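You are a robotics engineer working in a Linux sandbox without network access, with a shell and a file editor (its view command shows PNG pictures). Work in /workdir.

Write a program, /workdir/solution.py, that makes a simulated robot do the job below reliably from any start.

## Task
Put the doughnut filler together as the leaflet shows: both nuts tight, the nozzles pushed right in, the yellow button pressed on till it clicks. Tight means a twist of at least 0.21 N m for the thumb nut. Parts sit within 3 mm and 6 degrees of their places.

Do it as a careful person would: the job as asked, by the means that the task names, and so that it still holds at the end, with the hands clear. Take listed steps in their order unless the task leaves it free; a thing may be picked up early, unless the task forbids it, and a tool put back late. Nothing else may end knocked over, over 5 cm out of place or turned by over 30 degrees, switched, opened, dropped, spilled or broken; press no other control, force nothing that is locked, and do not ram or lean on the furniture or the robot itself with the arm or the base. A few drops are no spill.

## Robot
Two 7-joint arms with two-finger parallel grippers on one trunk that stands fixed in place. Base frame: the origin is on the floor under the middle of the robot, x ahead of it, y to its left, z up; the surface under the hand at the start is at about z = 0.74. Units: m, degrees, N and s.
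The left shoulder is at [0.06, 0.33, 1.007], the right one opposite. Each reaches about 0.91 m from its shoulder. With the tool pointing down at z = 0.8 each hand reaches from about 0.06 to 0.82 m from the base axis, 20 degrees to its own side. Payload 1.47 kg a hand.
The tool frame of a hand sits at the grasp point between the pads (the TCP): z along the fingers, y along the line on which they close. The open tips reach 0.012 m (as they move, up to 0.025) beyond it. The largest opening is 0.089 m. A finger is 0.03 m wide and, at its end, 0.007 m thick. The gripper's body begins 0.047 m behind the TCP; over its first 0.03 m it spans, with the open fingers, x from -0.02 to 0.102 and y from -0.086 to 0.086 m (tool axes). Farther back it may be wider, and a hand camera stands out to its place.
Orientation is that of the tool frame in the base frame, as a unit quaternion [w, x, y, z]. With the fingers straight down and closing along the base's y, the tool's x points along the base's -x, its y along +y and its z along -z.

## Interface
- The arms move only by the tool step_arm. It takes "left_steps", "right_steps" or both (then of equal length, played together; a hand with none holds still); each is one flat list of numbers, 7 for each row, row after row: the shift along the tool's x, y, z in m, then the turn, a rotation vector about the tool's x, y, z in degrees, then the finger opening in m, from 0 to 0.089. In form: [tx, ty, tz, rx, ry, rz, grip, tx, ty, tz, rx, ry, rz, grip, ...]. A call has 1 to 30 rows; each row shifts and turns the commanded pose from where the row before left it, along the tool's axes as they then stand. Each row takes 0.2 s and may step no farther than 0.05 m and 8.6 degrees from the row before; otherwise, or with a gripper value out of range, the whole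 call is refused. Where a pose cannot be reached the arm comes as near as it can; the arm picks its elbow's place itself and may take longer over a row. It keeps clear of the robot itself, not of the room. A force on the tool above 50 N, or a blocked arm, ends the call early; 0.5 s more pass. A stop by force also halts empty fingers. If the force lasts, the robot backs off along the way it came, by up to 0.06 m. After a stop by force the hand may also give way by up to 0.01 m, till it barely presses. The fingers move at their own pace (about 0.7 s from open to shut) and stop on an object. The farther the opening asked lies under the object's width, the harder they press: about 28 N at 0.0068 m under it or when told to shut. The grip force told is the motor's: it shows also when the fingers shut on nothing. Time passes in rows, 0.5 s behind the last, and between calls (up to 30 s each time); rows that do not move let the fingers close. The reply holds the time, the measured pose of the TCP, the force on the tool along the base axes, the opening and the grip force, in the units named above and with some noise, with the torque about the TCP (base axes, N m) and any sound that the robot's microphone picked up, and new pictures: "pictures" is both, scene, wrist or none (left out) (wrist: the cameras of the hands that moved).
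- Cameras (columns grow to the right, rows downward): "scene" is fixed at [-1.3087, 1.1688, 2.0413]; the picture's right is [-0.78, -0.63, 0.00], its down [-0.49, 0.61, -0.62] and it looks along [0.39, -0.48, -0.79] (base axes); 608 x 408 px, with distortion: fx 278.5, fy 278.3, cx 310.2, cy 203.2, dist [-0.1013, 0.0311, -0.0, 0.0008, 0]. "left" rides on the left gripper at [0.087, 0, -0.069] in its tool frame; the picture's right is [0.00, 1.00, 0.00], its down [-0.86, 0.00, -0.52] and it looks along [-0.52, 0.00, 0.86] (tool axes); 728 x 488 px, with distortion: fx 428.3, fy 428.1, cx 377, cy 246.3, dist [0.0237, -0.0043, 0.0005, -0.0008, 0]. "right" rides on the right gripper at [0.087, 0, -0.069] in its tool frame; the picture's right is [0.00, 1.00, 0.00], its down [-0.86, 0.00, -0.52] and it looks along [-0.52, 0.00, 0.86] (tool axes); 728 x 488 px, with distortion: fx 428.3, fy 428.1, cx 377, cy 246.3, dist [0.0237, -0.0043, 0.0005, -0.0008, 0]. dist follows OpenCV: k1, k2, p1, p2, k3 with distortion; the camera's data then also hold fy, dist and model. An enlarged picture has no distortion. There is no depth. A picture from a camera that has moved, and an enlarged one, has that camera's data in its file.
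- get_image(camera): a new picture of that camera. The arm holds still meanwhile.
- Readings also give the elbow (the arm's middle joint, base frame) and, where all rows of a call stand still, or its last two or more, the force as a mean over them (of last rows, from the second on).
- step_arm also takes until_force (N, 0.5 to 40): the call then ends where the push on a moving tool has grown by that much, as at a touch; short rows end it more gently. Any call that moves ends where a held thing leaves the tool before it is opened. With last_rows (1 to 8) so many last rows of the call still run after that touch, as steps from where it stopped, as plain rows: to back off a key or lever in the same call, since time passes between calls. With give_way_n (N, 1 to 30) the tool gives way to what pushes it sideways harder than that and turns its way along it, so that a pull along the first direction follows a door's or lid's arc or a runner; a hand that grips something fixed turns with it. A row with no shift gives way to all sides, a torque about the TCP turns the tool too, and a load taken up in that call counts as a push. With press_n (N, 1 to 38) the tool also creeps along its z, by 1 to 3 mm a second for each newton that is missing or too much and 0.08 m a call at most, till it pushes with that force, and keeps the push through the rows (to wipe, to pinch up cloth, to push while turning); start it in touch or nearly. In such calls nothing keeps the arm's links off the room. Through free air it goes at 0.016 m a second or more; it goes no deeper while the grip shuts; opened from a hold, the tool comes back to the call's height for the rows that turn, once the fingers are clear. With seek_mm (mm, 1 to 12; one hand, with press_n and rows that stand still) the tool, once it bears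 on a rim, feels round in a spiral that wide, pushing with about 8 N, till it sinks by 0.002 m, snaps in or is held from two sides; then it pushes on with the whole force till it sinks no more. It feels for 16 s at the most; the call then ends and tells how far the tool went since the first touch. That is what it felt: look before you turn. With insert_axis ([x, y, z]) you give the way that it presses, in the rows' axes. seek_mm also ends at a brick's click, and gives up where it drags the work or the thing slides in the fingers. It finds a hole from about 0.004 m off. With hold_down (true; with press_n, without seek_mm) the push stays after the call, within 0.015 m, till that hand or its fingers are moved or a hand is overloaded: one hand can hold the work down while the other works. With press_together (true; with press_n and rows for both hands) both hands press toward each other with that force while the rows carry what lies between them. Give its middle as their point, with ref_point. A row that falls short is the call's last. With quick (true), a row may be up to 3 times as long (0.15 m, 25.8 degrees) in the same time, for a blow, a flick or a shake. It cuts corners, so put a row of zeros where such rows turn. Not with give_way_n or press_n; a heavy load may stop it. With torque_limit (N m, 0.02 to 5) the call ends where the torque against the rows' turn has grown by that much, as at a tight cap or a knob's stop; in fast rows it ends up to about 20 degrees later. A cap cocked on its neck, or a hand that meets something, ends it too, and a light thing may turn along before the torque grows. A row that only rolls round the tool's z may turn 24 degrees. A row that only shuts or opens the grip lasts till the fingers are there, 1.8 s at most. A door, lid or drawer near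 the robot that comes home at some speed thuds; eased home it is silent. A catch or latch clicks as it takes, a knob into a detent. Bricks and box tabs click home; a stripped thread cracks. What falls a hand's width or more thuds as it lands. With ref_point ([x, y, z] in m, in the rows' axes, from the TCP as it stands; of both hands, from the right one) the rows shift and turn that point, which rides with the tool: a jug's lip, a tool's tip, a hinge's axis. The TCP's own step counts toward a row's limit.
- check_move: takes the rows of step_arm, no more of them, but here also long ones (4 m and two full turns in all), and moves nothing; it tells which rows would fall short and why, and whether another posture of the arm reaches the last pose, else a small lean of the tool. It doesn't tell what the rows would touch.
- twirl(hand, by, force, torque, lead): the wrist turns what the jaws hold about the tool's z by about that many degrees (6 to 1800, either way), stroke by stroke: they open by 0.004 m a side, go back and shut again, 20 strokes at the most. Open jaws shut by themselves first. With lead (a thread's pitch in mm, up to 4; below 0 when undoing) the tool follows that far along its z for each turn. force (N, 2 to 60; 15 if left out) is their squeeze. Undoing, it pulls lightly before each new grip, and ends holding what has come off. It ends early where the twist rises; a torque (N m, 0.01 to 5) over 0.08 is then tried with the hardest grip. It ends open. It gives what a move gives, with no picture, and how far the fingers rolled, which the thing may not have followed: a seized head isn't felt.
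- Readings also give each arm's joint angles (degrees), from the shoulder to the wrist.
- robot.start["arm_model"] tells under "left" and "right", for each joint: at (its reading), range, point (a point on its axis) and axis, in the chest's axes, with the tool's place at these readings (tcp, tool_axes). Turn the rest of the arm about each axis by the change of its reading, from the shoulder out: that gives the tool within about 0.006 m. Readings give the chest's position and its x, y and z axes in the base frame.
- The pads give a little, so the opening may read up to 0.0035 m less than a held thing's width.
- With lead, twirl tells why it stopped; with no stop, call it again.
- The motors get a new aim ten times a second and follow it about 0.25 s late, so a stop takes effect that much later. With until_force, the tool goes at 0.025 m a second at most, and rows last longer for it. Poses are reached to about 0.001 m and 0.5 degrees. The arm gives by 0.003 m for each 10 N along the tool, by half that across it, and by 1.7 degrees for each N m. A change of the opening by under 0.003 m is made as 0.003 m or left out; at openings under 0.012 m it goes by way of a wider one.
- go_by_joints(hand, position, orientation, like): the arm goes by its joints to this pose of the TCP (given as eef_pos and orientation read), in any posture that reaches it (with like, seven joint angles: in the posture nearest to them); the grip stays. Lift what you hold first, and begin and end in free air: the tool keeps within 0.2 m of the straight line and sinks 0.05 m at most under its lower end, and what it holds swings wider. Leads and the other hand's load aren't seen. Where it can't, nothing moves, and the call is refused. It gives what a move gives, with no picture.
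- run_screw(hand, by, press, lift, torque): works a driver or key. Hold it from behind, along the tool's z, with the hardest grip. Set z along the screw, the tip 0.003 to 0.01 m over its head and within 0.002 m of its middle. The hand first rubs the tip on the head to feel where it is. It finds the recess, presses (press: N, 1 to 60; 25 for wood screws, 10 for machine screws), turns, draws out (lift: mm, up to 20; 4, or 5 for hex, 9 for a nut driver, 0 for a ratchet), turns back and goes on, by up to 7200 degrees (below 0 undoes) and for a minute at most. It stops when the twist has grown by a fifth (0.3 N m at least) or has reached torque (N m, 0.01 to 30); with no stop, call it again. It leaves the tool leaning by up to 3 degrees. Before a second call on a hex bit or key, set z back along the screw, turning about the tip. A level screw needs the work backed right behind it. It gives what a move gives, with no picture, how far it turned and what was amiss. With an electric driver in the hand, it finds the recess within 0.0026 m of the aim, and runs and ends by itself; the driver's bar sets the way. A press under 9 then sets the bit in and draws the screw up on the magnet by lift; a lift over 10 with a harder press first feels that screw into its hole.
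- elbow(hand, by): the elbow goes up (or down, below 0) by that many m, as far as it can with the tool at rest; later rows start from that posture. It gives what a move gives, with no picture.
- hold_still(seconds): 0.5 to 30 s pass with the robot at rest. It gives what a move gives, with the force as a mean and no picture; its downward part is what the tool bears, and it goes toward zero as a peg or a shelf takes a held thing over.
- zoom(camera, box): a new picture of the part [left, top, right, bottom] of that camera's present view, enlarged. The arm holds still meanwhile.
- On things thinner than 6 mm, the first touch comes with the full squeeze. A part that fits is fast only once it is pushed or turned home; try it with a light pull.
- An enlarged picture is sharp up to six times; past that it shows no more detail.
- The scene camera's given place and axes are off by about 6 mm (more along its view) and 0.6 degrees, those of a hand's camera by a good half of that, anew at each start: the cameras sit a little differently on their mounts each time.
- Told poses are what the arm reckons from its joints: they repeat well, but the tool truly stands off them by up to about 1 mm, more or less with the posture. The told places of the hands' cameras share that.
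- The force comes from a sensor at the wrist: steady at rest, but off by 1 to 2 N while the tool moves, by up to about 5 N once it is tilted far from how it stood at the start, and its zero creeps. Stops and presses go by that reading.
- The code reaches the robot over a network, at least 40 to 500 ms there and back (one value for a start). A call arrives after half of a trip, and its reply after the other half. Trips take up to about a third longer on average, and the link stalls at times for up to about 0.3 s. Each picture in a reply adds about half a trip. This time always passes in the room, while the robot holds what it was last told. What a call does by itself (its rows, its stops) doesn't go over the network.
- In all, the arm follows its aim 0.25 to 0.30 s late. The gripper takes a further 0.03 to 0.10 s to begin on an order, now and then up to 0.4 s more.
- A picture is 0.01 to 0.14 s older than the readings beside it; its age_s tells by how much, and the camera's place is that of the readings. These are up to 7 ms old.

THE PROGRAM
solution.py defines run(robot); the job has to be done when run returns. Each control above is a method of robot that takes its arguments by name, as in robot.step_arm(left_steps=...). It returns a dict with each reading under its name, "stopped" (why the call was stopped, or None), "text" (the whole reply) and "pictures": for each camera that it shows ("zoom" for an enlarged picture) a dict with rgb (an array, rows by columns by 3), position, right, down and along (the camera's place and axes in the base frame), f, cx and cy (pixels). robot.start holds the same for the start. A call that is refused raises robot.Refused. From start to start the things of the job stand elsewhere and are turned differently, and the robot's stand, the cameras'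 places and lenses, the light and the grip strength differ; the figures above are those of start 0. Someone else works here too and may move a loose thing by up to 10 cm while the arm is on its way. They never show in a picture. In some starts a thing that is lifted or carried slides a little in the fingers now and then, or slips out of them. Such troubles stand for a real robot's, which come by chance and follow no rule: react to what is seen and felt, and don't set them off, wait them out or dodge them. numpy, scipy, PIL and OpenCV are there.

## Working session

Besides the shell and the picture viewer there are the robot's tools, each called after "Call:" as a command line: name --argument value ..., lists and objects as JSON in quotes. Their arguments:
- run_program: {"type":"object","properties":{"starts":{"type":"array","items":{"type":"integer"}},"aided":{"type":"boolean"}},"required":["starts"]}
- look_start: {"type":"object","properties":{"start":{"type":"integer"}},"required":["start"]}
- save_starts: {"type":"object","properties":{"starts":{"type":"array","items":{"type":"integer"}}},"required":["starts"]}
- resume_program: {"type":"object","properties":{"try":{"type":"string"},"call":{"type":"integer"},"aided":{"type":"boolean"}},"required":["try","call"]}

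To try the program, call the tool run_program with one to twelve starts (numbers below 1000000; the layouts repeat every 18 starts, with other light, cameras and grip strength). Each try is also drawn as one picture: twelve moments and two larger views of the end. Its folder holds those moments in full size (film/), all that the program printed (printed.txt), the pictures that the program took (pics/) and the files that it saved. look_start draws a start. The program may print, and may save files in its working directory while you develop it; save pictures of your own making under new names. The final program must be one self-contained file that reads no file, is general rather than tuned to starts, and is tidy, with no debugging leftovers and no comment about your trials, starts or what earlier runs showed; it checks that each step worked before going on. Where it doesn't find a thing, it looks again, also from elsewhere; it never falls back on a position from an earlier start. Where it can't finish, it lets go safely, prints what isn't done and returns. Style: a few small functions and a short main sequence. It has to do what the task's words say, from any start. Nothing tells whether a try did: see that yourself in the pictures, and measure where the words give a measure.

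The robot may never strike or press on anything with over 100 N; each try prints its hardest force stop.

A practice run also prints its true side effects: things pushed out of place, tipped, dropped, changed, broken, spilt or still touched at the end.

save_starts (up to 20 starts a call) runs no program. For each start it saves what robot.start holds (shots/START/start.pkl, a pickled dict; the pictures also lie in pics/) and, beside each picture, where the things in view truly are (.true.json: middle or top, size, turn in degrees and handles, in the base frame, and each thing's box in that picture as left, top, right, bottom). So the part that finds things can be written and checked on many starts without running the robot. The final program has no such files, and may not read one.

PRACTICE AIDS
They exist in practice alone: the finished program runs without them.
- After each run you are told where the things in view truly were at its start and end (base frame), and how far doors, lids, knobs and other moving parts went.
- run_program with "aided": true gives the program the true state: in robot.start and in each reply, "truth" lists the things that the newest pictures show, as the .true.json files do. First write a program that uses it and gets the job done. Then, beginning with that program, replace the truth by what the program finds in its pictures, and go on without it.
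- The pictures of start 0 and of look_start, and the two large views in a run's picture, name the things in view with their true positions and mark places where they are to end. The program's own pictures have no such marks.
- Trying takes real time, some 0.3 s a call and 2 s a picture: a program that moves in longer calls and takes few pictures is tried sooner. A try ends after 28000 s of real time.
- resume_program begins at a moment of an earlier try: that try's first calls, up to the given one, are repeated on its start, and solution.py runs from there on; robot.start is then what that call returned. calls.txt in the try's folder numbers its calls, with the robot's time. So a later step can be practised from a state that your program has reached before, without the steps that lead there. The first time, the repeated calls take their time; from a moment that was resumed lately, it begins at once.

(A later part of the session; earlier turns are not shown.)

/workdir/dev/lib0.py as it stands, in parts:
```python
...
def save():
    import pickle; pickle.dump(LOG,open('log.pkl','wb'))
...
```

```bash
cd /workdir && cat src/c_vision.py
```

```text
# ---------------------------------------------------------------- seeing

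FLAT = np.array([4, 4, 0, 0, 0, 3.0])    # how far a fit may move a resting thing: x, y, z and three turns
LOOSE = np.array([4, 4, 6, 8, 8, 8.0])
ARM_ERROR = np.array([0.4, 0.4, 0.4, 0.04, 0.04, 0.04])
RAY_STEPS = np.array([1.5, 3, 5, 8, 12, 17, 23, 30, 40, 52, 66, 82, 100, 125, 150])
CLUTTER = 0.8
OFFSETS = np.arange(-16, 16.1, 0.25)     # pixels across an edge


class View:
    """An undistorted hand-camera picture.

    `mount` is that camera's correction, shared by its views; `blockers` are point clouds that hide the table.
    """

    def __init__(self, picture, mount, blockers):
        self.K = np.array([[picture["f"], 0, picture["cx"]], [0, picture["fy"], picture["cy"]], [0, 0, 1]])
        self.told, self.mount = pose(*1000 * np.array(picture["position"])), mount
        axes = np.c_[picture["right"], picture["down"], picture["along"]]
        self.told[:3, :3] = Rotation.from_matrix(axes).as_matrix()
        rgb, distortion = np.ascontiguousarray(picture["rgb"]), np.array(picture["dist"])
        maps = cv2.initUndistortRectifyMap(self.K, distortion, None, self.K, rgb.shape[1::-1], cv2.CV_32F)
        self.rgb = cv2.remap(rgb, *maps, cv2.INTER_CUBIC, borderMode=cv2.BORDER_REPLICATE)
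        smooth = cv2.GaussianBlur(self.rgb.astype(np.float32), (0, 0), 0.6)
        self.slopes = [(2 * cv2.Sobel(smooth, cv2.CV_32F, *d)).astype(np.int16) for d in ((1, 0), (0, 1))]
        self.inside = np.pad(np.ones(np.subtract(rgb.shape[:2], 10), np.uint8), 5)
        hidden = np.zeros_like(self.inside)
        for points in blockers:
            self.cover(hidden, points)
        self.open, self.responses = self.inside * (1 - hidden), {}

    def cover(self, mask, points):
        ahead = points[carry(inv(self.told), points)[:, 2] > 10]
        if len(ahead):
            outline = cv2.convexHull(self.project(ahead).astype(np.int32))
            cv2.fillConvexPoly(mask, outline, 1)
            cv2.polylines(mask, [outline], True, 1, 16)

    def unmasked(self):
        """The same picture with nothing hidden, for a look at what the hand holds."""
        view = copy.copy(self)
        view.open, view.responses = self.inside, {}
        return view

    def pose(self):
        return self.told @ twisted(self.mount)

    def project(self, points):
        q = carry(inv(self.pose()), points) @ self.K.T
        return q[..., :2] / np.maximum(q[..., 2:], 1)

    def pick(self, image, uv, *channel):
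        """The image's values at these pixels; those outside get the border's."""
        u, v = [np.clip(uv[..., i] + 0.5, 0, image.shape[1 - i] - 1).astype(int) for i in (0, 1)]
        return image[(v, u) + channel]

    def outline(self, body, place, others=(), sparse=1, faint=False):
        """The body's edge points that face the camera unhidden, and the edges' normals in the picture."""
        eye = self.pose()[:3, 3]
        edges = body.edges(sparse * body.spacing, carry(inv(place), eye))
        if faint:
            edges = np.vstack([edges, body.edges(body.spacing)])
        points, tangents = carry(place, edges[:, :3]), edges[:, 3:] @ place[:3, :3].T
        rays = points[:, None] + unit(eye - points)[:, None] * RAY_STEPS[:, None]
        depth = np.min([body.distance(rays, place)] + [o.distance(rays) for o in others if o is not body], axis=0)
        along = self.project(points + 0.1 * tangents) - self.project(points)
        seen = (depth.min(1) > -0.1) & (norm(np.cross(tangents, unit(eye - points)), axis=1) > 0.3)
        return points[seen], unit(along[seen, ::-1] * [-1, 1])

    def ignore(self, bodies, screens):
        """Wipes out the edges of known bodies, and all that the screens cover."""
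        known = np.zeros_like(self.open)
        for body in bodies:
            points, normals = self.outline(body, body.pose, bodies, faint=True)
            uv, along = self.project(points), normals[:, ::-1] * [-1, 1] * body.spacing
            cv2.polylines(known, np.int32(np.stack([uv - along, uv + along], 1) + 0.5), False, 1, 4)
        for body in screens:
            self.cover(known, carry(body.pose, body.hull))
        self.open, self.responses = self.open * (1 - known), {}
        self.slopes = [slope * self.open[..., None] for slope in self.slopes]

    def response(self, spread):
        """For eight directions, one under the other: how clear an edge lies within `spread` pixels, and the mask."""
        if spread not in self.responses:
            gx, gy = np.float32(self.slopes) / 16
            angle = np.arctan2(2 * (gx * gy).sum(2), (gx * gx - gy * gy).sum(2)) / 2
            strength = np.clip(np.sqrt((gx * gx + gy * gy).sum(2)) / 14 - 0.2, 0, 1)
            disc = cv2.getStructuringElement(cv2.MORPH_ELLIPSE, (2 * spread + 1,) * 2)
            layers = [cv2.dilate(strength * (np.abs(np.cos(angle - k * np.pi / 8)) > 0.96), disc) for k in range(8)]
            layers = [np.dstack([layer - CLUTTER * cv2.blur(layer, (61, 61)), np.ones_like(layer)]) for layer in layers]
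            self.responses[spread] = np.vstack(np.int8(100 * np.array(layers)) * np.int8(self.open[..., None]))
        return self.responses[spread]

    def evidence(self, body, place, poses, blur):
        """For each of these poses near `place`: how many outline points lie near edges, and how many there are.

        Points out of sight count only in part.
        """
        points, normals = self.outline(body, place, sparse=2)
        if not len(points):
            return np.zeros((len(poses), 2))
        spread = int(np.clip(blur * self.K[0, 0] / norm((self.pose() - place)[:3, 3]), 1, 6))
        local = inv(place) @ np.c_[points, np.ones(len(points))].T
        u, v, depth = (np.float32(self.K @ inv(self.pose())[:3] @ poses) @ np.float32(local)).transpose(1, 0, 2)
        layer = np.float32(np.round(np.arctan2(normals[:, 1], normals[:, 0]) * 8 / np.pi) % 8 * len(self.open))
        found = cv2.remap(self.response(spread).view(np.uint8), u / depth,
                          np.clip(v / depth, 0, len(self.open) - 1) + layer, cv2.INTER_NEAREST).view(np.int8)
        return np.c_[found[..., 0].sum(1), 0.7 * found[..., 1].sum(1) + 30 * len(points)] / 100

    def probe(self, body, others):
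        """For each edge point in sight: its place, how its picture moves with it, and the edges at OFFSETS."""
        points, normals = self.outline(body, body.pose, others)
        seen = self.pick(self.open, self.project(points)) > 0
        points, normals = points[seen], normals[seen]
        if not len(points):
            return points, points, np.zeros((0, len(OFFSETS)))
        uv, tangents = self.project(points), normals[:, ::-1] * [-1, 1]
        probes = uv[:, None] + normals[:, None] * OFFSETS[:, None]
        slope = np.stack([sum(cv2.remap(g, (probes + k * tangents[:, None]).astype(np.float32), None, cv2.INTER_CUBIC)
                              for k in (-1.5, 0, 1.5)) / 48 for g in self.slopes], -1)
        across, along = [norm(np.einsum("nscd,nd->nsc", slope, d), axis=2) for d in (normals, tangents)]
        strength = np.maximum(across - 1.5 * along, 0) * (across >= maximum_filter1d(across, 5))
        strength[:, [0, -1]] = 0
        motion = np.stack([((self.project(points + 0.1 * e) - uv) * normals).sum(1) for e in np.eye(3)], 1) / 0.1
        return points, motion, strength ** 2 / (strength ** 2 + 25)


def jacobian(frame, points, motion):
    """How edge points move in the picture as they are shifted and turned in this frame."""
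    motion = motion @ frame[:3, :3]
    return np.c_[motion, np.radians(np.cross(carry(inv(frame), points), motion))]


def move(body, frame, delta):
    body.pose = frame @ twisted(delta) @ inv(frame) @ body.pose


def best_guess(J, edges, slack):
    """Tries many parameters within about `slack` of zero for those that put most points on edges."""
    random, best = np.random.default_rng(0), np.zeros((1, len(slack)))
    for pixels, blur in ((7, 1.8), (2, 1.2), (0.7, 0.8)):
        spread = np.linalg.cholesky(inv(J.T @ J / len(J) / pixels ** 2 * len(slack) / 2 + np.diag(slack ** -2.0)))
        tries = best[:, None] + random.normal(size=(len(best), 3000 // len(best), len(slack))) @ spread.T
        tries = np.vstack([best, *tries])
        gaps = np.arange(-12, 13) / 4
        worth = np.max([np.roll(edges, int(4 * g), 1) * np.exp(-0.5 * (g / blur) ** 2) for g in gaps], axis=0)
        worth[:, [0, -1]] = 0
        at = np.clip((tries @ J.T - OFFSETS[0]) * 4 + 0.5, 0, len(OFFSETS) - 1).astype(int)
        score = worth[np.arange(len(J)), at].mean(1) - 0.004 * ((tries / slack) ** 2).sum(1)
        best = tries[np.argsort(-score)[:12]]
    return best[0]


def refine(J, edges, step, so_far, slack, reaches=(1.2, 1.0, 0.8, 0.7, 0.7)):
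    """Least squares on the nearest edges; returns the step and how well each point then lies on an edge."""
    for reach in reaches:
        worth = edges * np.exp(-0.5 * ((OFFSETS - (J @ step)[:, None]) / reach) ** 2)
        weighted = J.T * worth.max(1)
        step = np.linalg.solve(weighted @ J + np.diag(slack ** -2.0),
                               weighted @ OFFSETS[worth.argmax(1)] - so_far / slack ** 2)
    return step, worth.max(1)


def fit(bodies, views, slack=FLAT, others=(), frame=None, least=8):
    """Moves the bodies as one onto the pictures' edges.

    Returns how well they fit, from 0 to 1, or NaN if fewer than `least` of their edge points are in sight.
    """
    frame = pose(*bodies[0].centre()) if frame is None else frame
    slack, total = np.maximum(slack, 1e-3), np.zeros(6)
    for first in (True, False):
        found = [view.probe(body, [*bodies, *others]) for view in views for body in bodies]
        points, motion, edges = map(np.concatenate, zip(*found))
        if len(points) < (least if first else 1):
            return np.nan
        J, some = jacobian(frame, points, motion), slice(None, None, 1 + len(points) // 500)
        step = best_guess(J[some], edges[some], slack) if first else np.zeros(6)
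        step, worth = refine(J, edges, step, total, slack)
        total += step
        for body in bodies:
            move(body, frame, step)
    return worth.sum() / (len(worth) + 5)


def calibrate(bodies, views):
    """Finds one camera's mount, and the resting bodies' places, from where each view alone puts each body."""
    slack = np.r_[3, 3, 5, 0.3, 0.3, 0.3, np.tile(2 * FLAT, len(bodies)), np.tile(ARM_ERROR, len(views))] + 1e-3
    rows, misses = [], []
    for (i, body), (j, view) in itertools.product(enumerate(bodies, 1), enumerate(views, 1 + len(bodies))):
        points, motion, edges = view.probe(body, bodies)
        if len(points) < 100:
            continue
        own, free = jacobian(pose(*body.centre()), points, motion), np.array([6, 6, 6, 0.3, 0.3, 1.0])
        step, worth = refine(own, edges, best_guess(own, edges, free), 0, free)
        if worth.mean() > 0.35:
            J = np.zeros((len(points), len(slack)))
            J[:, :6] = J[:, 6 * j:6 * j + 6] = -jacobian(view.pose(), points, motion)
            J[:, 6 * i:6 * i + 6] = own
            rows.append(J * np.sqrt(worth)[:, None])
            misses.append(own @ step * np.sqrt(worth))
    if len(rows) < 3:
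        raise Setback("a hand camera could not be calibrated")
    J, so_far = np.vstack(rows), np.r_[views[0].mount, np.zeros(len(slack) - 6)]
    step = np.linalg.solve(J.T @ J + np.diag(slack ** -2.0), J.T @ np.concatenate(misses) - so_far / slack ** 2)
    views[0].mount += step[:6]
    for body, delta in zip(bodies, step[6:].reshape(-1, 6)):
        move(body, pose(*body.centre()), delta)


def likeness(body, views, place, poses, blur):
    """How well the body's outline lies on edges, to within `blur` mm, at each of these poses near `place`."""
    on_edges, count = sum(view.evidence(body, place, poses, blur) for view in views).T
    return on_edges / (count + 15)


def scan(body, views, places, span, step, ground=None):
    """Slides the body over a grid round each place, resting on the relief `ground` if there is one.

    Returns (likeness, pose) for the best few spots of each place, best first.
    """
    ticks = np.arange(-span, span + 0.1, step)
    ranked = []
    for place in places:
        poses = np.tile(place, (len(ticks) ** 2, 1, 1))
        poses[:, :2, 3] += list(itertools.product(ticks, ticks))
        if ground is not None:
            feet = carry(place, body.hull[::1 + len(body.hull) // 60]) + (poses - place)[:, None, :3, 3]
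            poses[:, 2, 3] += (ground[tuple(cell(feet).T[::-1])].T - feet[..., 2]).max(1)
        scores = likeness(body, views, place, poses, step / 2)
        peaks = np.flatnonzero(scores == cv2.dilate(scores.reshape(len(ticks), -1), np.ones((5, 5))).ravel())
        ranked += [(scores[i], poses[i]) for i in peaks[np.argsort(-scores[peaks])[:5]]]
    return sorted(ranked, key=lambda item: -item[0])


def climb(body, views, place):
    """Jiggles a rough pose in all six ways toward a better likeness; returns both."""
    random, scale = np.random.default_rng(0), np.repeat([2, 120 / max(body.radius, 25)], 3)
    for blur in (3.5, 3.5, 2.5, 1.5, 1.5):
        steps = random.normal(size=(1000, 6)) * random.random((1000, 1)) * blur * scale
        turns = Rotation.from_rotvec(steps[:, 3:], degrees=True).as_matrix()
        poses = np.tile(place, (len(steps), 1, 1))
        poses[:, :3, :3] = turns @ place[:3, :3]
        poses[:, :3, 3] += steps[:, :3] + (place - poses)[:, :3, :3] @ body.middle
        sunk = TABLE - (poses[:, 2, :3] @ body.hull.T).min(1) - poses[:, 2, 3]
        scores = likeness(body, views, place, poses, blur) - 0.03 * np.maximum(sunk - 1, 0)
        place = poses[scores.argmax()]
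    return scores.max(), place


def hues(rgb):
    """Hue in degrees from -60 to 300, or NaN where the colour is pale or dark."""
    hsv = cv2.cvtColor(rgb.reshape(1, -1, 3).astype(np.float32), cv2.COLOR_RGB2HSV)[0]
    return np.where((hsv[:, 1] > 0.2) & (hsv[:, 2] > 35), (hsv[:, 0] + 60) % 360 - 60, np.nan)


def blueness(rgb):
    red, green, blue = np.log(rgb).T
    return np.minimum(blue - red, 2 * (blue - green))


def blue_boards(views):
    """Rough poses of the two blue drying boards, the left one first."""
    x, y = np.mgrid[150:1050:5, -900:1000:5]
    points = np.c_[x.ravel(), y.ravel(), np.full(x.size, TABLE + BOARD_TOP)]
    votes = np.zeros(x.size)
    for view in views:
        pixels = np.vstack([other.rgb[other.open > 0][::50] for other in views if other.mount is view.mount])
        cast, uv = np.median(pixels, axis=0) + 8, view.project(points)
        colour = view.pick(cv2.blur(view.rgb, (3, 3)), uv) + 8.0
        is_blue = (blueness(colour) > 0.08) & (blueness(colour / cast) > 0.18)
        votes += view.pick(view.open, uv) * np.where(is_blue, 1, -0.5)
    blue = cv2.morphologyEx((votes > 0).reshape(x.shape).astype(np.uint8), cv2.MORPH_OPEN, np.ones((2, 2)))
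    blue = cv2.morphologyEx(blue, cv2.MORPH_CLOSE, np.ones((11, 11)))
    matches = []
    for yaw in range(0, 180, 3):
        a, b, _ = np.abs(np.mgrid[-250:251:5, -250:251:5, :1].reshape(3, -1).T @ pose(yaw=yaw)[:3, :3]).T
        edge = np.maximum(a - 125, b - 165).reshape(101, 101)
        overlap = cv2.filter2D(np.float32(blue), -1, np.select([edge < 0, edge < 30], [1, -0.5]), borderType=0)
        matches += [(overlap.flat[i], yaw, i) for i in np.flatnonzero(overlap == cv2.dilate(overlap, np.ones((41, 41))))
                    if overlap.flat[i] > 1500]
    boards = []
    for _, yaw, i in sorted(matches, reverse=True):
        if all(norm(points[i, :2] - board[:2, 3]) > 240 for board in boards):
            boards.append(pose(*points[i, :2], TABLE, yaw))
    return sorted(boards[:2], key=lambda T: -T[1, 3])
```

```bash
cd /workdir && sed -n 380,470p runs/031_start212/calls.txt | tr '\n' ';' | cut -c1-3000; echo; ls runs/031_start212/pics/*.png | sed 's/.*\///' | tr '\n' ' '; cat runs/031_start212/pics/518_left.json; cat dev/mk.py; cat dev/pr.sh
```

```text
380 947.0 s step_arm;381 948.6 s step_arm;382 949.6 s step_arm;383 954.1 s step_arm;384 954.9 s step_arm;385 957.0 s step_arm;386 958.7 s step_arm;387 964.6 s step_arm;388 1005.5 s twirl;389 1006.4 s step_arm;390 1056.0 s twirl;391 1056.8 s step_arm;392 1108.6 s twirl;393 1109.4 s step_arm;394 1121.1 s twirl;395 1122.4 s step_arm;396 1123.3 s step_arm;397 1125.6 s step_arm;398 1127.1 s go_by_joints;399 1127.9 s step_arm;400 1130.2 s go_by_joints;401 1131.9 s step_arm;402 1137.8 s go_by_joints;403 1138.6 s step_arm;404 1142.7 s step_arm;405 1145.4 s go_by_joints;406 1150.4 s go_by_joints;407 1151.2 s step_arm;408 1157.1 s go_by_joints;409 1158.0 s step_arm;410 1160.3 s go_by_joints;411 1161.1 s step_arm;412 1176.2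 s go_by_joints;413 1177.6 s step_arm;414 1178.4 s step_arm;415 1179.4 s step_arm;416 1181.4 s step_arm;417 1182.4 s step_arm;418 1193.6 s twirl;419 1194.8 s step_arm;420 1195.7 s step_arm;421 1197.3 s step_arm;422 1198.8 s go_by_joints;423 1199.6 s step_arm;424 1201.9 s go_by_joints;425 1202.7 s step_arm;426 1208.6 s go_by_joints;427 1209.5 s step_arm;428 1212.4 s step_arm;429 1216.8 s go_by_joints;430 1217.6 s step_arm;431 1220.0 s go_by_joints;432 1220.8 s step_arm;433 1226.7 s go_by_joints;434 1227.5 s step_arm;435 1242.0 s go_by_joints;436 1243.4 s step_arm;437 1244.2 s step_arm;438 1245.2 s step_arm;439 1247.0 s step_arm;440 1248.3 s step_arm;441 1259.7 s twirl;442 1260.9 s step_arm;443 1261.8 s step_arm;444 1263.2 s step_arm;445 1264.7 s go_by_joints;446 1265.5 s step_arm;447 1271.4 s go_by_joints;448 1272.2 s step_arm;449 1274.5 s go_by_joints;450 1275.4 s step_arm;451 1278.2 s step_arm;452 1282.6 s go_by_joints;453 1283.4 s step_arm;454 1285.8 s go_by_joints;455 1286.6 s step_arm;456 1292.5 s go_by_joints;457 1293.3 s step_arm;458 1305.2 s go_by_joints;459 1306.6 s step_arm;460 1307.4 s step_arm;461 1308.5 s step_arm;462 1310.6 s step_arm;463 1312.2 s step_arm;464 1323.5 s twirl;465 1324.8 s step_arm;466 1325.6 s step_arm;467 1327.8 s step_arm;468 1331.8 s go_by_joints;469 1333.4 s step_arm;470 1335.7 s go_by_joints;

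000_left.png 000_right.png 000_scene.png 004_left.png 006_left.png 009_left.png 014_right.png 016_right.png 019_right.png 021_right.png 024_right.png 027_right.png 029_right.png 033_left.png 036_left.png 039_left.png 041_left.png 045_left.png 050_left.png 055_left.png 057_left.png 068_left.png 071_left.png 074_left.png 076_left.png 081_right.png 084_right.png 086_right.png 091_left.png 098_left.png 100_left.png 103_left.png 107_left.png 111_left.png 116_left.png 118_left.png 125_left.png 130_right.png 135_right.png 139_right.png 145_right.png 149_right.png 154_right.png 159_right.png 161_right.png 167_right.png 172_left.png 177_left.png 181_left.png 191_left.png 193_left.png 203_left.png 223_left.png 226_left.png 228_left.png 231_left.png 235_left.png 240_left.png 250_left.png 259_left.png 262_left.png 282_left.png 284_left.png 286_left.png 290_left.png 294_left.png 298_left.png 308_left.png 317_left.png 337_left.png 339_left.png 341_left.png 345_left.png 349_left.png 353_left.png 363_left.png 366_left.png 368_left.png 370_left.png 373_left.png 377_left.png 381_left.png 388_left.png 391_left.png 393_left.png 395_left.png 398_left.png 403_left.png 407_left.png 418_left.png 423_right.png 427_right.png 431_right.png 445_right.png 448_right.png 450_right.png 452_right.png 456_left.png 458_left.png 460_left.png 464_left.png 470_left.png 473_left.png 475_left.png 477_left.png 480_left.png 482_left.png 484_left.png 488_left.png 494_left.png 497_left.png 499_left.png 501_left.png 504_left.png 506_left.png 508_left.png 511_left.png 518_left.png 521_left.png 523_left.png 525_left.png 528_left.png 530_left.png 532_left.png 536_left.png 538_left.png 540_left.png 543_left.png 549_left.png 552_left.png 554_left.png 556_left.png 559_left.png 562_left.png 564_left.png 567_left.png 569_left.png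 571_left.png 574_left.png 576_left.png 578_left.png 581_left.png 583_left.png 586_left.png 588_left.png 592_right.png 594_right.png 596_right.png 600_left.png 602_left.png 604_left.png 606_left.png 610_left.png 616_left.png 619_left.png 621_left.png 623_left.png {"position": [0.6177, -0.0634, 1.0182], "right": [-0.983, 0.1834, 0.0113], "down": [0.1625, 0.8393, 0.5188], "along": [0.0856, 0.5118, -0.8548], "f": 428.3, "cx": 377.0, "cy": 246.3, "fy": 428.1, "dist": [0.0237, -0.0043, 0.0005, -0.0008, 0], "model": "radial", "age_s": 0.022}# usage: mk.py driver [UPTO] [run ckptname]
import sys,glob,pickle,base64,subprocess
src=''.join(open(f).read() for f in sorted(glob.glob('/workdir/src/[a-y]_*.py')))
if sys.argv[1]=='final':
    src=''.join(l for l in src.splitlines(True) if not l.rstrip().endswith('#DEV'))
else:
    src+=open('/workdir/src/z_dev.py').read()+open(f'/workdir/dev/{sys.argv[1]}.py').read()
    src+=f"\nUPTO={sys.argv[2] if len(sys.argv)>2 else 99}\n"
    if len(sys.argv)>3:
        c=pickle.load(open(glob.glob(f'/workdir/runs/{sys.argv[3]}*/ckpt.pkl')[0],'rb'))[sys.argv[4]]; c['name']=sys.argv[4]
        src+=f"import base64\nRESUME=pickle.loads(base64.b64decode({base64.b64encode(pickle.dumps(c))!r}))\n"
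        print('resume at call',c['call'])
open('/workdir/solution.py','w').write(src)
subprocess.run(['python3','-c','import solution'],cwd='/workdir')
#!/bin/bash
# short form of a run's notes: pr.sh run from to [width]
d=$(ls -d /workdir/runs/$1); f=$d/notes.txt; [ -f $f ] || f=$d/printed.txt
sed -n "/== ${2:-survey}/,/== ${3:-end}/p" $f | grep -vE '^(left|right|chest)[_ ]|^time_s|  find ' | sed -E 's/; the commanded pose[^s]*(still|as far along as the tool got|is now the measured one)?//; s/the force on the tool changed by as much as was asked/FORCE/; s/ now lies on the row.s line, as far along as the tool got//; s/ +/ /g' | cut -c1-${4:-170}
```

```bash
cd /workdir && cat src/e_survey.py; sed -n 1,60p src/f_plan.py
```

```text
# ---------------------------------------------------------------- the worktop

SWING_MARGIN, CARRY_MARGIN = 65, 24
DOUBTFUL, LIKELY, SURE = 0.33, 0.52, 0.68       # how credible a match in the pictures is
LEANS = [(0, 0), (14, 0), (-14, 0), (28, 0), (-28, 0), (0, 22), (0, -22)]   # how a long part may lie across something


class Bench:
    """The two arms and what is known of the things in front of them."""

    def __init__(self, robot):
        self.arms = [Arm(robot, "left"), Arm(robot, "right")]
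        self.parts = make_parts()
        self.boards = make_boards()
        self.machine = [self.parts["base"]]
        self.found = set()                      # what has been searched for and found during this step
        self.tried, self.shunned = [], []       # this step's grips as (arm, tool pose), and those not to be repeated
        self.keep_out = [Body([Cone(85, TABLE, 85, 1100)], pose(*shoulder(arm.side)[:2])) for arm in self.arms]

    def things(self, *without):
        return [b for b in (*self.parts.values(), *self.boards) if b.pose is not None and b not in without]

    def spot(self, share, back):
        """A point of the table, this share of the way from one board to the other and so far behind their middles."""
        return carry((1 - share) * self.boards[0].pose + share * self.boards[1].pose, np.array([0, back, 0]))

    def arms_near(self, point):
        return sorted(self.arms, key=lambda arm: norm(shoulder(arm.side) - point))

    def ceiling(self, *without):
        return max(body.top() for body in self.things(*without)) if self.things() else TABLE + 150

    def above(self, T, load, hold, margin):
        """T raised till the hand and its load are this much higher than everything on the table."""
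        lowest = carry(T, gripper(0).hull)[:, 2].min()
        if load:
            lowest = min(lowest, carry(T @ hold, load.hull)[:, 2].min())
        return shifted(T, [0, 0, max(0, self.ceiling(load) + margin - lowest)])

    def aloft(self, arm, T, load=None, hold=None, margin=SWING_MARGIN):
        """The pose above T, drawn in toward the shoulder as far as needed; None if out of reach."""
        T = self.above(T, load, hold, margin)
        inward = unit((shoulder(arm.side) - T[:3, 3]) * [1, 1, 0])
        for distance in range(0, 200, 25):
            if posture(arm.side, shifted(T, inward * distance))[1] < 3:
                return shifted(T, inward * distance)
        return None

    def rise(self, arm):
        high = self.aloft(arm, arm.aim, arm.load, arm.hold)
        if high is not None and high[2, 3] > arm.aim[2, 3] + 5:
            arm.go(high, 20 if arm.load else 35)

    def park(self, arm):
        spot = pose(290, 500 * arm.side, 1110, 90 * arm.side) @ DOWN
        if arm.off(spot) > 10:
            self.rise(arm)
            arm.swing(spot)

    def swing_over(self, arm, T):
        """Brings the tool high over T by way of the free air, with the other arm out of the way."""
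        self.park(self.arms[arm is self.arms[0]])
        self.rise(arm)
        high = self.aloft(arm, T, arm.load, arm.hold)
        if high is None:
            raise NoWay(f"the {arm.hand} hand cannot get over that place")
        if arm.off(high) > 3:
            arm.swing(high)

    def low_way(self, arm, T):
        """Poses on the straight way to over T that keep the hand and its load just clear of what lies below."""
        ground = relief([(body, body.pose) for body in self.things(arm.load) + self.keep_out])
        ground = np.maximum(cv2.dilate(ground, np.ones((7, 7))), TABLE + BOARD_TOP) + CARRY_MARGIN
        roll = arm.side * (arm.reply[arm.hand + "_joint angles"][6] - posture(arm.side, T)[0][6])
        poses, hand = [arm.aim] + arm.path(T, 18, roll), gripper(arm.grasp.width)
        needs = [U[2, 3] + (ground + relief([(hand, U), (arm.load, U @ arm.hold)], -1)).max() for U in poses]
        rows = np.arange(len(poses))
        heights = np.max([need - 25 * np.maximum(abs(rows - row) - 1, 0) for row, need in enumerate(needs)], axis=0)
        heights = np.max([heights, arm.aim[2, 3] - 25 * rows, T[2, 3] - 25 * rows[::-1]], axis=0)
        return [shifted(U, (height - U[2, 3]) * UP) for U, height in zip(poses, heights)]

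    def carry_over(self, arm, T):
        """Carries the load over T, slowly and low down; by the joints only where that way is out of reach."""
        self.park(self.arms[arm is self.arms[0]])
        if posture(arm.side, T)[1] < np.inf:
            poses = self.low_way(arm, T)
            if all(posture(arm.side, U)[1] < np.inf for U in poses):
                arm.go(poses[0], 15)
                if DROP(arm, poses): return  #DEV
                arm.follow(poses[1:])
                if 8 < arm.off(poses[-1]) < 40:
                    note("  carry short %.1f" % arm.off(poses[-1]), odd(arm))  #DEV
                    arm.follow(arm.path(poses[-1], 10))
                note("  carried", np.array([U[2, 3] - TABLE for U in poses]).round()[::3], "off %.1f" % arm.off(poses[-1]), odd(arm), np.array(arm.reply[arm.hand + "_joint angles"]))  #DEV
                if arm.off(poses[-1]) < 8:
                    return
        note("  carry by joints")  #DEV
        self.swing_over(arm, T)

    def travel(self, arm, T):
        self.swing_over(arm, T)
        arm.go(T)

    def look_at(self, arm, target, turns, height=1050):
        """Pictures of a spot with the hand turned these ways; ways out of reach are left out."""
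        views = []
        for turn in turns:
            T = arm.viewpoint(np.array(target, float), turn * arm.side, max(height, self.ceiling() + 95))
            if T is not None:
                with contextlib.suppress(NoWay):
                    self.swing_over(arm, T)
                    views.append(arm.look())
        return views


def survey(bench):
    """Finds the boards and the base, calibrates the hand cameras on them, and notes the parts' rests."""
    views, boards = {arm: [] for arm in bench.arms}, []
    for x in (540, 720):
        for arm, y in itertools.product(bench.arms, (60, 330, 600)):
            views[arm] += bench.look_at(arm, (x, y * arm.side, TABLE), [-60], 1110)
        boards = blue_boards(sum(views.values(), []))
        if len(boards) == 2:
            break
    else:
        raise Setback("the drying boards were not found")
    for arm, board in list(zip(bench.arms, boards))[::-1]:
        views[arm] += bench.look_at(arm, board[:3, 3], (-135, -50, 50, 135))
    read_survey(bench, views)


def laden_board(bench, board, rests):
    """A board with its parts on their rests, as one body."""
    solids = board.solids[:1]
    for name, rest in rests.items():
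        for solid in map(copy.copy, bench.parts[name].solids):
            solid.at = rest @ solid.at
            solids.append(solid)
    return Body(solids, spacing=6)


def read_survey(bench, views):
    laden = [laden_board(bench, *pair) for pair in zip(bench.boards, RESTS)]
    roughs = blue_boards(sum(views.values(), []))
    for arm, rough in zip(bench.arms, roughs):
        places = [rough @ pose(yaw=half + turn) for half in (0, 180) for turn in (-6, -3, 0, 3, 6)]
        options = [(*scan(body, views[arm][-4:], places, 30, 10)[0], body) for body in laden if body.pose is None]
        _, place, body = max(options, key=lambda option: option[0])
        body.pose = scan(body, views[arm][-4:], [place @ pose(yaw=turn) for turn in range(-2, 3)], 9, 3)[0][1]
        calibrate([body], views[arm])
    base, middle = bench.parts["base"], pose(*(laden[0].pose + laden[1].pose)[:3, 3] / 2)
    best = clearest(sum(views.values(), []), middle[:3, 3], 3)
    base.pose = scan(base, best, [middle @ pose(yaw=yaw) for yaw in range(0, 360, 5)], 160, 8)[0][1]
    fit([base], best)
    for arm in bench.arms:
        calibrate(laden, views[arm])
    for board, body, rests in zip(bench.boards, laden, RESTS):
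        board.pose = body.pose
        for name, rest in rests.items():
            bench.parts[name].pose = body.pose @ rest
    bench.keep_out.append(leaflet_room(laden[0].pose))


def clearest(views, point, count):
    """The views that show most of the table round a point."""
    around = point + np.array([(x, y, 20) for x in range(-120, 121, 30) for y in range(-120, 121, 30)])
    return sorted(views, key=lambda view: -view.pick(view.open, view.project(around)).mean())[:count]


def lies(part, spot, tilt, step, lean=np.eye(4)):
    """The poses in which a part can rest on a level spot with this tilt, `step` degrees apart."""
    rest = lean @ pose(roll=tilt)
    turns = [0] if part.ways > 2 and abs(rest[2, 2]) > 0.999 else range(0, 360, step)
    rest = shifted(rest, -np.r_[carry(rest, part.middle)[:2], carry(rest, part.hull)[:, 2].min()])
    return [pose(*spot, turn) @ rest for turn in turns]


def laid_flat(part, ground):
    """The part's pose on the level ground below it, if it lies nearly like that; else None."""
    under = ground[tuple(cell(carry(part.pose, part.hull)).T[::-1])]
    spot = np.r_[part.centre()[:2], under[np.abs(under - carry(part.pose, part.hull)[:, 2].min()).argmin()]]
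    places = [place for tilt in part.tilts for place in lies(part, spot, tilt, 2)]
    axes = slice(2, 3) if part.ways > 2 else slice(0, 3)
    best = min(places, key=lambda place: norm((place - part.pose)[:3, axes]))
    near = norm((best - part.pose)[:3, axes]) < 0.15 and norm(carry(best, part.middle) - part.centre()) < 10
    return best if near else None


def has_its_hue(part, views):
    """Whether the pictures show the part's colour where it is taken to be."""
    inner = carry(part.pose, part.middle + 0.8 * (part.hull - part.middle))
    seen = np.concatenate([hues(view.pick(view.rgb, view.project(inner))) for view in views])
    return part.hue is None or np.mean(np.abs(seen - part.hue) < 20) > 0.2


def settle(part, place, views, others, ground):
    """Fits a part from a rough pose; returns how credible the outcome is, from 0 to about 1, and the pose."""
    def credit(slack):
        quality = np.nan_to_num(fit([part], views, slack, others))
        FEAT.append((quality, likeness(part, views, part.pose, part.pose[None], 1.5)[0], clearance(part, part.pose, others), slack[2] == 0, has_its_hue(part, views), part.pose))  #DEV
        return (quality + likeness(part, views, part.pose, part.pose[None], 1.5)[0]) / 2 * has_its_hue(part, views)

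    part.pose = place
    fit([part], views, LOOSE / 2, others)
    found = [(credit(LOOSE / 4) * (clearance(part, part.pose, others) < 4), part.pose)]
    part.pose = laid_flat(part, ground)
    if part.pose is not None:
        found.append((credit(FLAT / 2) + 0.1, part.pose))
    return max(found, key=lambda item: item[0])


def pick_out(bench, part, views, spot):
    """Searches the pictures for a part round a spot; returns the best match's credibility and pose."""
    last, others = part.pose, bench.things(part, *(bench.machine if part in bench.machine else ()))
    ground = np.maximum(relief([(body, body.pose) for body in others]), TABLE)
    ground = cv2.morphologyEx(ground, cv2.MORPH_OPEN, np.ones((4, 4)))
    seats = [seat_of(bench, step) for step in STEPS if step.part == part.name]
    rests = [board.pose @ rests[part.name] for board, rests in zip(bench.boards, RESTS) if part.name in rests]
    found = [settle(part, place, views, others, ground) for place in [last, *seats, *rests]]
    note("  find known", part.name, [v.index for v in views], np.array([f[0] for f in found]))  #DEV
    FEAT.append(None)  #DEV
    if max(credit for credit, _ in found) < SURE:
        for view in views:
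            view.ignore(others, bench.keep_out[2:])
        leans = LEANS if 40 < part.radius < 120 else LEANS[:1]
        places = [place for tilt, lean in itertools.product(part.tilts, leans)
                  for place in lies(part, spot, tilt, 8 if part.radius > 60 else 12, pose(0, 0, 0, 0, *lean))]
        guesses = scan(part, views, places, 140, 7 if part.radius < 60 else 10, ground)
        guesses = [climb(part, views, place) for place in spread_out(part, guesses, 30)]
        guesses.sort(key=lambda item: -item[0])
        for place in spread_out(part, guesses, 6):
            credit, settled = settle(part, place, views, others, ground)
            found.append((credit + np.clip(0.04 * (2 + clearance(part, settled, others)), -0.2, 0), settled))
            note("  find", "%.2f %.2f" % ([s for s, p in guesses if p is place][0], found[-1][0]), carry(settled, part.middle), desc(settled)[3:], "%.1f" % clearance(part, settled, others))  #DEV
    part.pose = last
    return max(found, key=lambda item: item[0])


def spread_out(part, ranked, count):
    """The first poses of a ranked list, with no more than a sixth of them at any one spot."""
    chosen = []
    for _, place in ranked:
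        if sum(norm(carry(place - other, part.middle)[:2]) < 15 for other in chosen) <= count // 6:
            chosen.append(place)
        if len(chosen) == count:
            break
    return chosen


def search_spot(bench, part, spot, turns):
    spot = np.r_[spot[:2], TABLE + BOARD_TOP]
    arm = bench.arms_near(spot)[0]
    if not arm.load:
        arm.grip(WIDE)
    views = bench.look_at(arm, spot, turns, 1000)
    FINDS.append(dict(part=part.name, views=[v.index for v in views], spot=spot, last=part.pose))  #DEV
    return pick_out(bench, part, views, spot) if views else (0, part.pose)


def find(bench, part):
    """Looks for a part round the spot where it was last, and then all over the table.

    A match counts the less, the farther off it is and the more often a grip there has come to nothing.
    """
    last, matches = part.pose, []
    spots = [bench.spot(share, back) for share in np.linspace(-0.2, 1.2, 5) for back in (-100, 100, 280)]
    for count, spot in enumerate([part.centre()] + sorted(spots, key=lambda spot: norm(spot - part.centre()))):
        part.pose = last
        credit, part.pose = search_spot(bench, part, spot, (-90, 0, 90))
        if credit > DOUBTFUL and (credit < LIKELY or norm((part.centre() - spot)[:2]) > 70):
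            credit, part.pose = search_spot(bench, part, part.centre(), (-135, -45, 45, 135))
        note("  FIND", part.name, "%.2f" % credit, "round", spot[:2], "at", part.centre(), desc(part.pose)[3:])  #DEV
        if credit > DOUBTFUL:
            misses = sum(norm(T[:3, 3] - part.centre()) < part.radius + 20 for _, T in bench.tried[1:])
            matches.append((credit - norm(part.centre() - carry(last, part.middle)) / 4000 - 0.06 * misses, part.pose))
        if any(worth > LIKELY - 0.04 - 0.025 * count for worth, _ in matches):
            break
    _, part.pose = max(matches, key=lambda match: match[0], default=(0, last))
    if not matches:
        raise Setback(f"the {part.name} was not found")
    bench.found.add(part)
    for rider in bench.machine[1:] if part is bench.machine[0] else ():
        rider.pose = part.pose @ inv(last) @ rider.pose


# ---------------------------------------------------------------- planning

HOVER, STAND_OFF = 50.0, 120.0      # how far a hand stands back along its fingers from a part, and from the other hand
Plan = collections.namedtuple("Plan", "cost arm grasp target")


def sweeps_clear(body, hold, poses, others):
    """Whether a body that rides on the tool touches nothing on the straight ways between these poses."""
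    for A, B in zip(poses, poses[1:]):
        for share in np.linspace(0, 1, 2 + int(norm((B - A)[:3, 3]) / 30)):
            if clearance(body, between(A, B, share) @ hold, others) < 0.4:
                return False
    return True


def stop_is_clear(bench, arm, part, grasp, place, away):
    """Whether the hand gets to a part at this place empty, and off with it by `away` and upward."""
    T, hold, others = place @ grasp.pose, inv(grasp.pose), bench.things(part) + bench.keep_out
    back, off, opened, shut = T @ pose(z=-HOVER), shifted(T, away), gripper(grasp.opening), gripper(grasp.width)
    if not (sweeps_clear(shut, np.eye(4), [T, off], others) and sweeps_clear(opened, np.eye(4), [T, back], others)
            and clearance(gripper((grasp.width + grasp.opening) / 2), T, others) > 0
            and clearance(FOREARM_TUBE, elbow(arm.side, T), bench.things(part)) > 0):
        return False
    empty, laden = bench.aloft(arm, back), bench.aloft(arm, off, part, hold, CARRY_MARGIN)
    return (empty is not None and laden is not None and sweeps_clear(opened, np.eye(4), [back, empty], others)
            and sweeps_clear(shut, np.eye(4), [off, laden], others) and sweeps_clear(part, hold, [off, laden], others))


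def is_shunned(bench, arm, T):
    return any(other is arm and norm((U - T)[:3, 3]) < 25 and norm(turn_between(U, T)) < 25
               for other, U in bench.shunned)


def best_stop(bench, arm, part, grasp, places, away=30 * UP):
    """The least strain with which the hand can have the part at one of these places, and the tool's pose there."""
    ways = np.reshape([part.alike(place) for place in places], (-1, 4, 4))
    ways = ways[(ways @ grasp.pose)[:, 2, 2] < -0.45]
    hand = carry(grasp.pose, gripper(grasp.width).hull[::5])
    points = hand @ ways[:, :3, :3].transpose(0, 2, 1) + ways[:, None, :3, 3]
    room = np.min([points[..., 2] - TABLE] + [board.distance(points) for board in bench.boards], axis=(0, 2))
    options = []
    for way in ways[room > 0.4]:
        T = way @ grasp.pose
        strain = posture(arm.side, T)[1]
        if strain < np.inf and not is_shunned(bench, arm, T):
            strain = max(strain, *(posture(arm.side, U)[1] for U in (T @ pose(z=-HOVER), shifted(T, away))))
            options.append((strain + 3 * (1 + T[2, 2]), way))
    for strain, way in sorted(options, key=lambda option: option[0]):
        if strain < np.inf and stop_is_clear(bench, arm, part, grasp, way, away):
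            return strain, way @ grasp.pose
    return np.inf, None


def plan_move(bench, part, grasps, targets, away=30 * UP, lift=30 * UP):
    """The easiest hand and grasp to take the part to a target, coming in from `away`; None if there is none."""
    best = Plan(np.inf, None, None, None)
    for grasp, arm in itertools.product(grasps, bench.arms):
        if grasp.cost < best.cost:
```

```bash
cd /workdir && python3 -c "
from PIL import Image
import glob
d='runs/031_start212/pics/'
names=['431_right','445_right','448_right','450_right','452_right','456_left']
W=Image.new('RGB',(728*2,488*3))
for i,n in enumerate(names):
    W.paste(Image.open(d+n+'.png').convert('RGB'),(728*(i%2),488*(i//2)))
W.save('/tmp/a.png')
"; cat dev/r6.py; sed -n 60,215p src/f_plan.py | grep -n "def misfit" -A22;  grep -n "def seat_of" -A8 src/f_plan.py;  grep -n "def nearest_way" -A8 src/f_plan.py
```

```text
# plain driver: the real run(), with logging, optional resume
LOST={}; RESUME=None; NOTWIRL=False
def DROP(arm,poses): return False
_run=run
def run(robot):
    try:
        if RESUME:
            bench=Bench(Counted(robot)); restore(bench,RESUME)
            bench.keep_out.append(leaflet_room(bench.boards[0].pose))
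            for step in STEPS[[label(s) for s in STEPS].index(RESUME['name']):UPTO]:
                if step.part in LOST: bench.parts[step.part].pose=pose(*LOST[step.part],762); find(bench,bench.parts[step.part])
                checkpoint(bench,label(step)); attempt(bench,bench.parts[step.part],lambda: fit_part(bench,step))
            let_go(bench)
        else: _run(Counted(robot))
    except Exception: traceback.print_exc(); note('CRASH')
    checkpoint(BENCH[0],'end')
19:def misfit(bench, step):
20-    """How far a part is off its seat: sideways, short of it along its axis, and turned."""
21-    part = bench.parts[step.part]
22-    seat = nearest_way(part, seat_of(bench, step))
23-    shift, turn = (inv(seat) @ part.pose)[:3, 3], turn_between(seat, part.pose)
24-    return norm(shift[:2]), shift[2], norm(turn[:2] if part.ways > 2 else turn)
25-
26-
27-def nearest_way(part, place):
28-    return min(part.alike(place), key=lambda way: norm(turn_between(way, part.pose)))
29-
30-
31-def plan_step(bench, step):
32-    part = bench.parts[step.part]
33-    return plan_move(bench, part, part.grasps, [seat_of(bench, step) @ pose(z=step.left)], approach_of(bench, step))
34-
35-
36-def plan_hold(bench, step):
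37-    """A hold on a part that is entered on its seat; for a nut, one that can turn it."""
38-    part, away = bench.parts[step.part], approach_of(bench, step)
39-    grasps = [grasp for grasp in part.grasps if "nut" not in part.name or norm(grasp.pose[:2, 2:]) < 0.01]
40-    return plan_move(bench, part, grasps, [part.pose], away, away)
41-
70:def seat_of(bench, step):
71-    return bench.parts[step.host].pose @ step.seat
72-
73-
74-def approach_of(bench, step):
75-    return seat_of(bench, step)[:3, 2] * (step.travel + 20)
76-
77-
78-def misfit(bench, step):
86:def nearest_way(part, place):
87-    return min(part.alike(place), key=lambda way: norm(turn_between(way, part.pose)))
88-
89-
90-def plan_step(bench, step):
91-    part = bench.parts[step.part]
92-    return plan_move(bench, part, part.grasps, [seat_of(bench, step) @ pose(z=step.left)], approach_of(bench, step))
93-
94-
```

View /tmp/a.png

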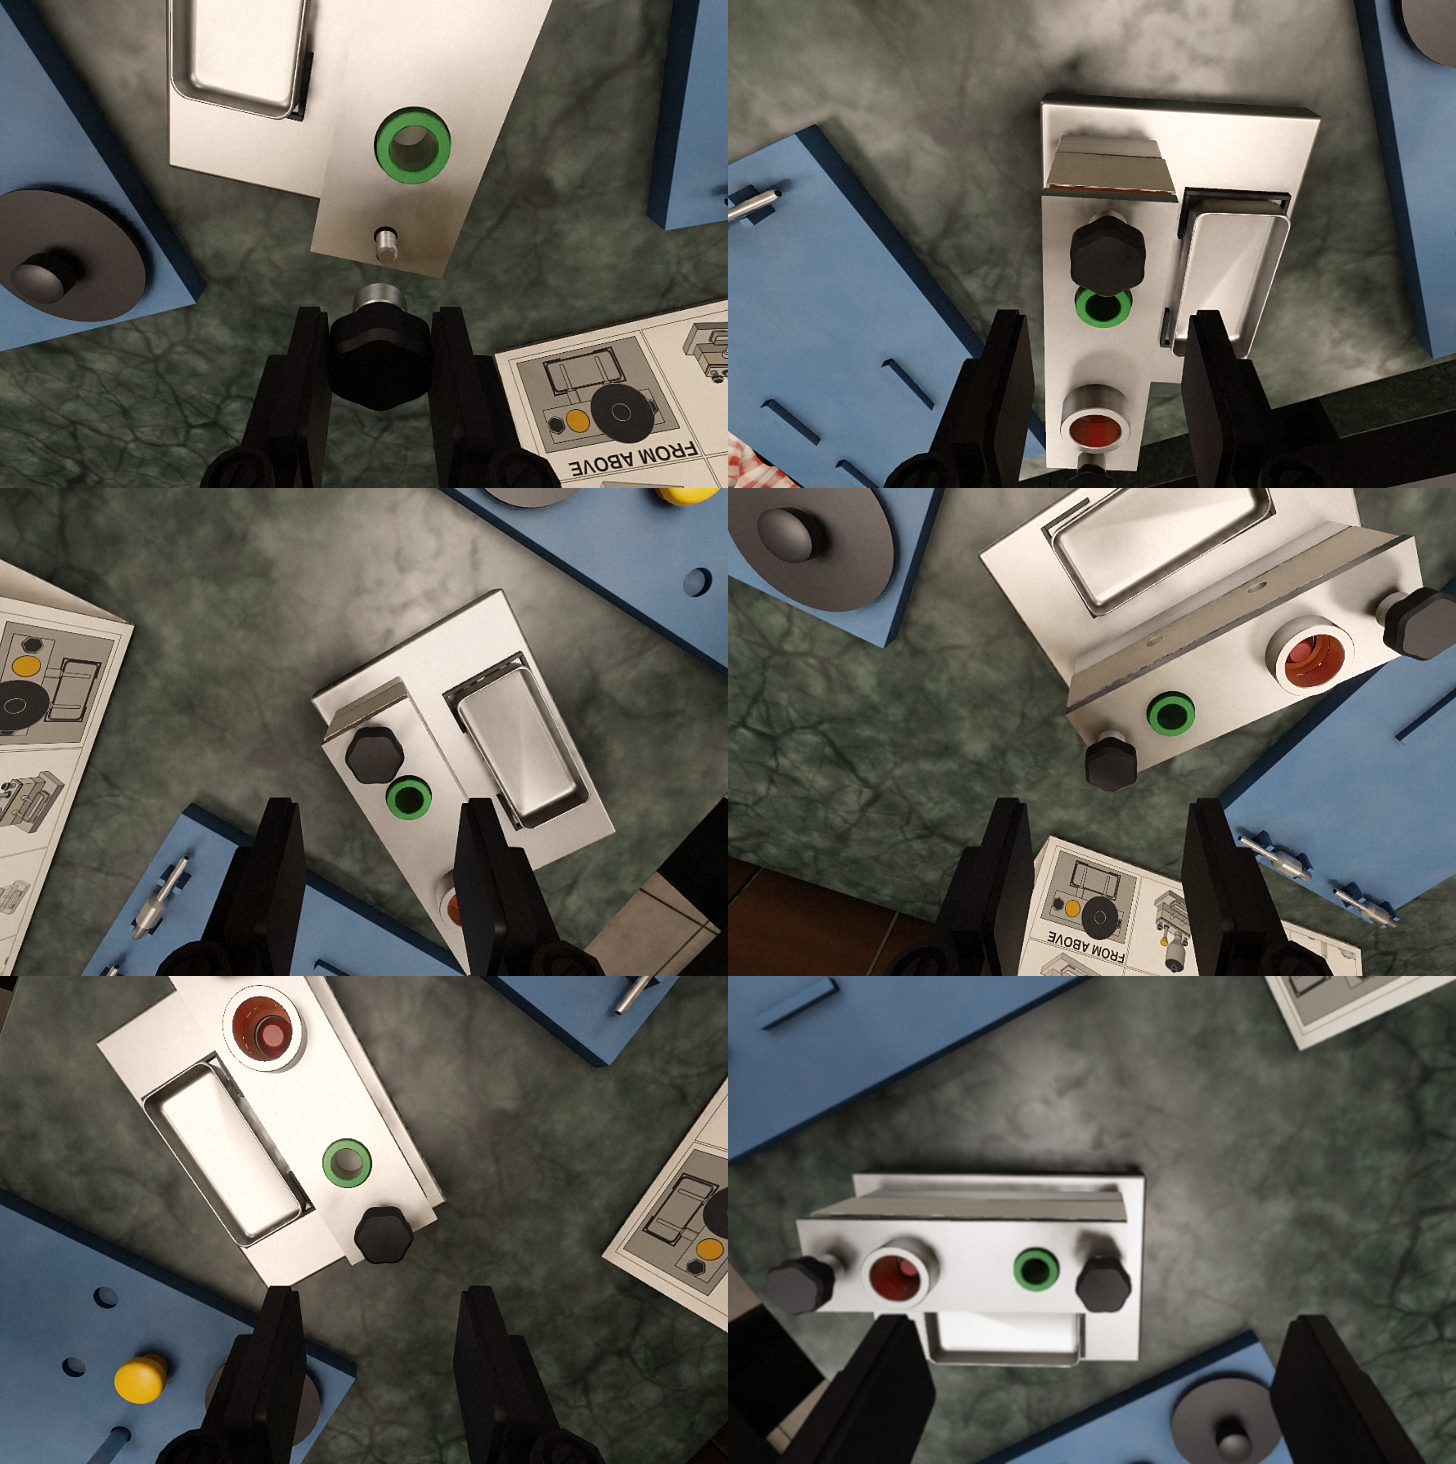

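```bash
cd /workdir && cp solution.py /workdir/dev/final_031.py && cp -r src src_bak_031 && python3 dev/mk.py r6
```

```text
(no output)
```

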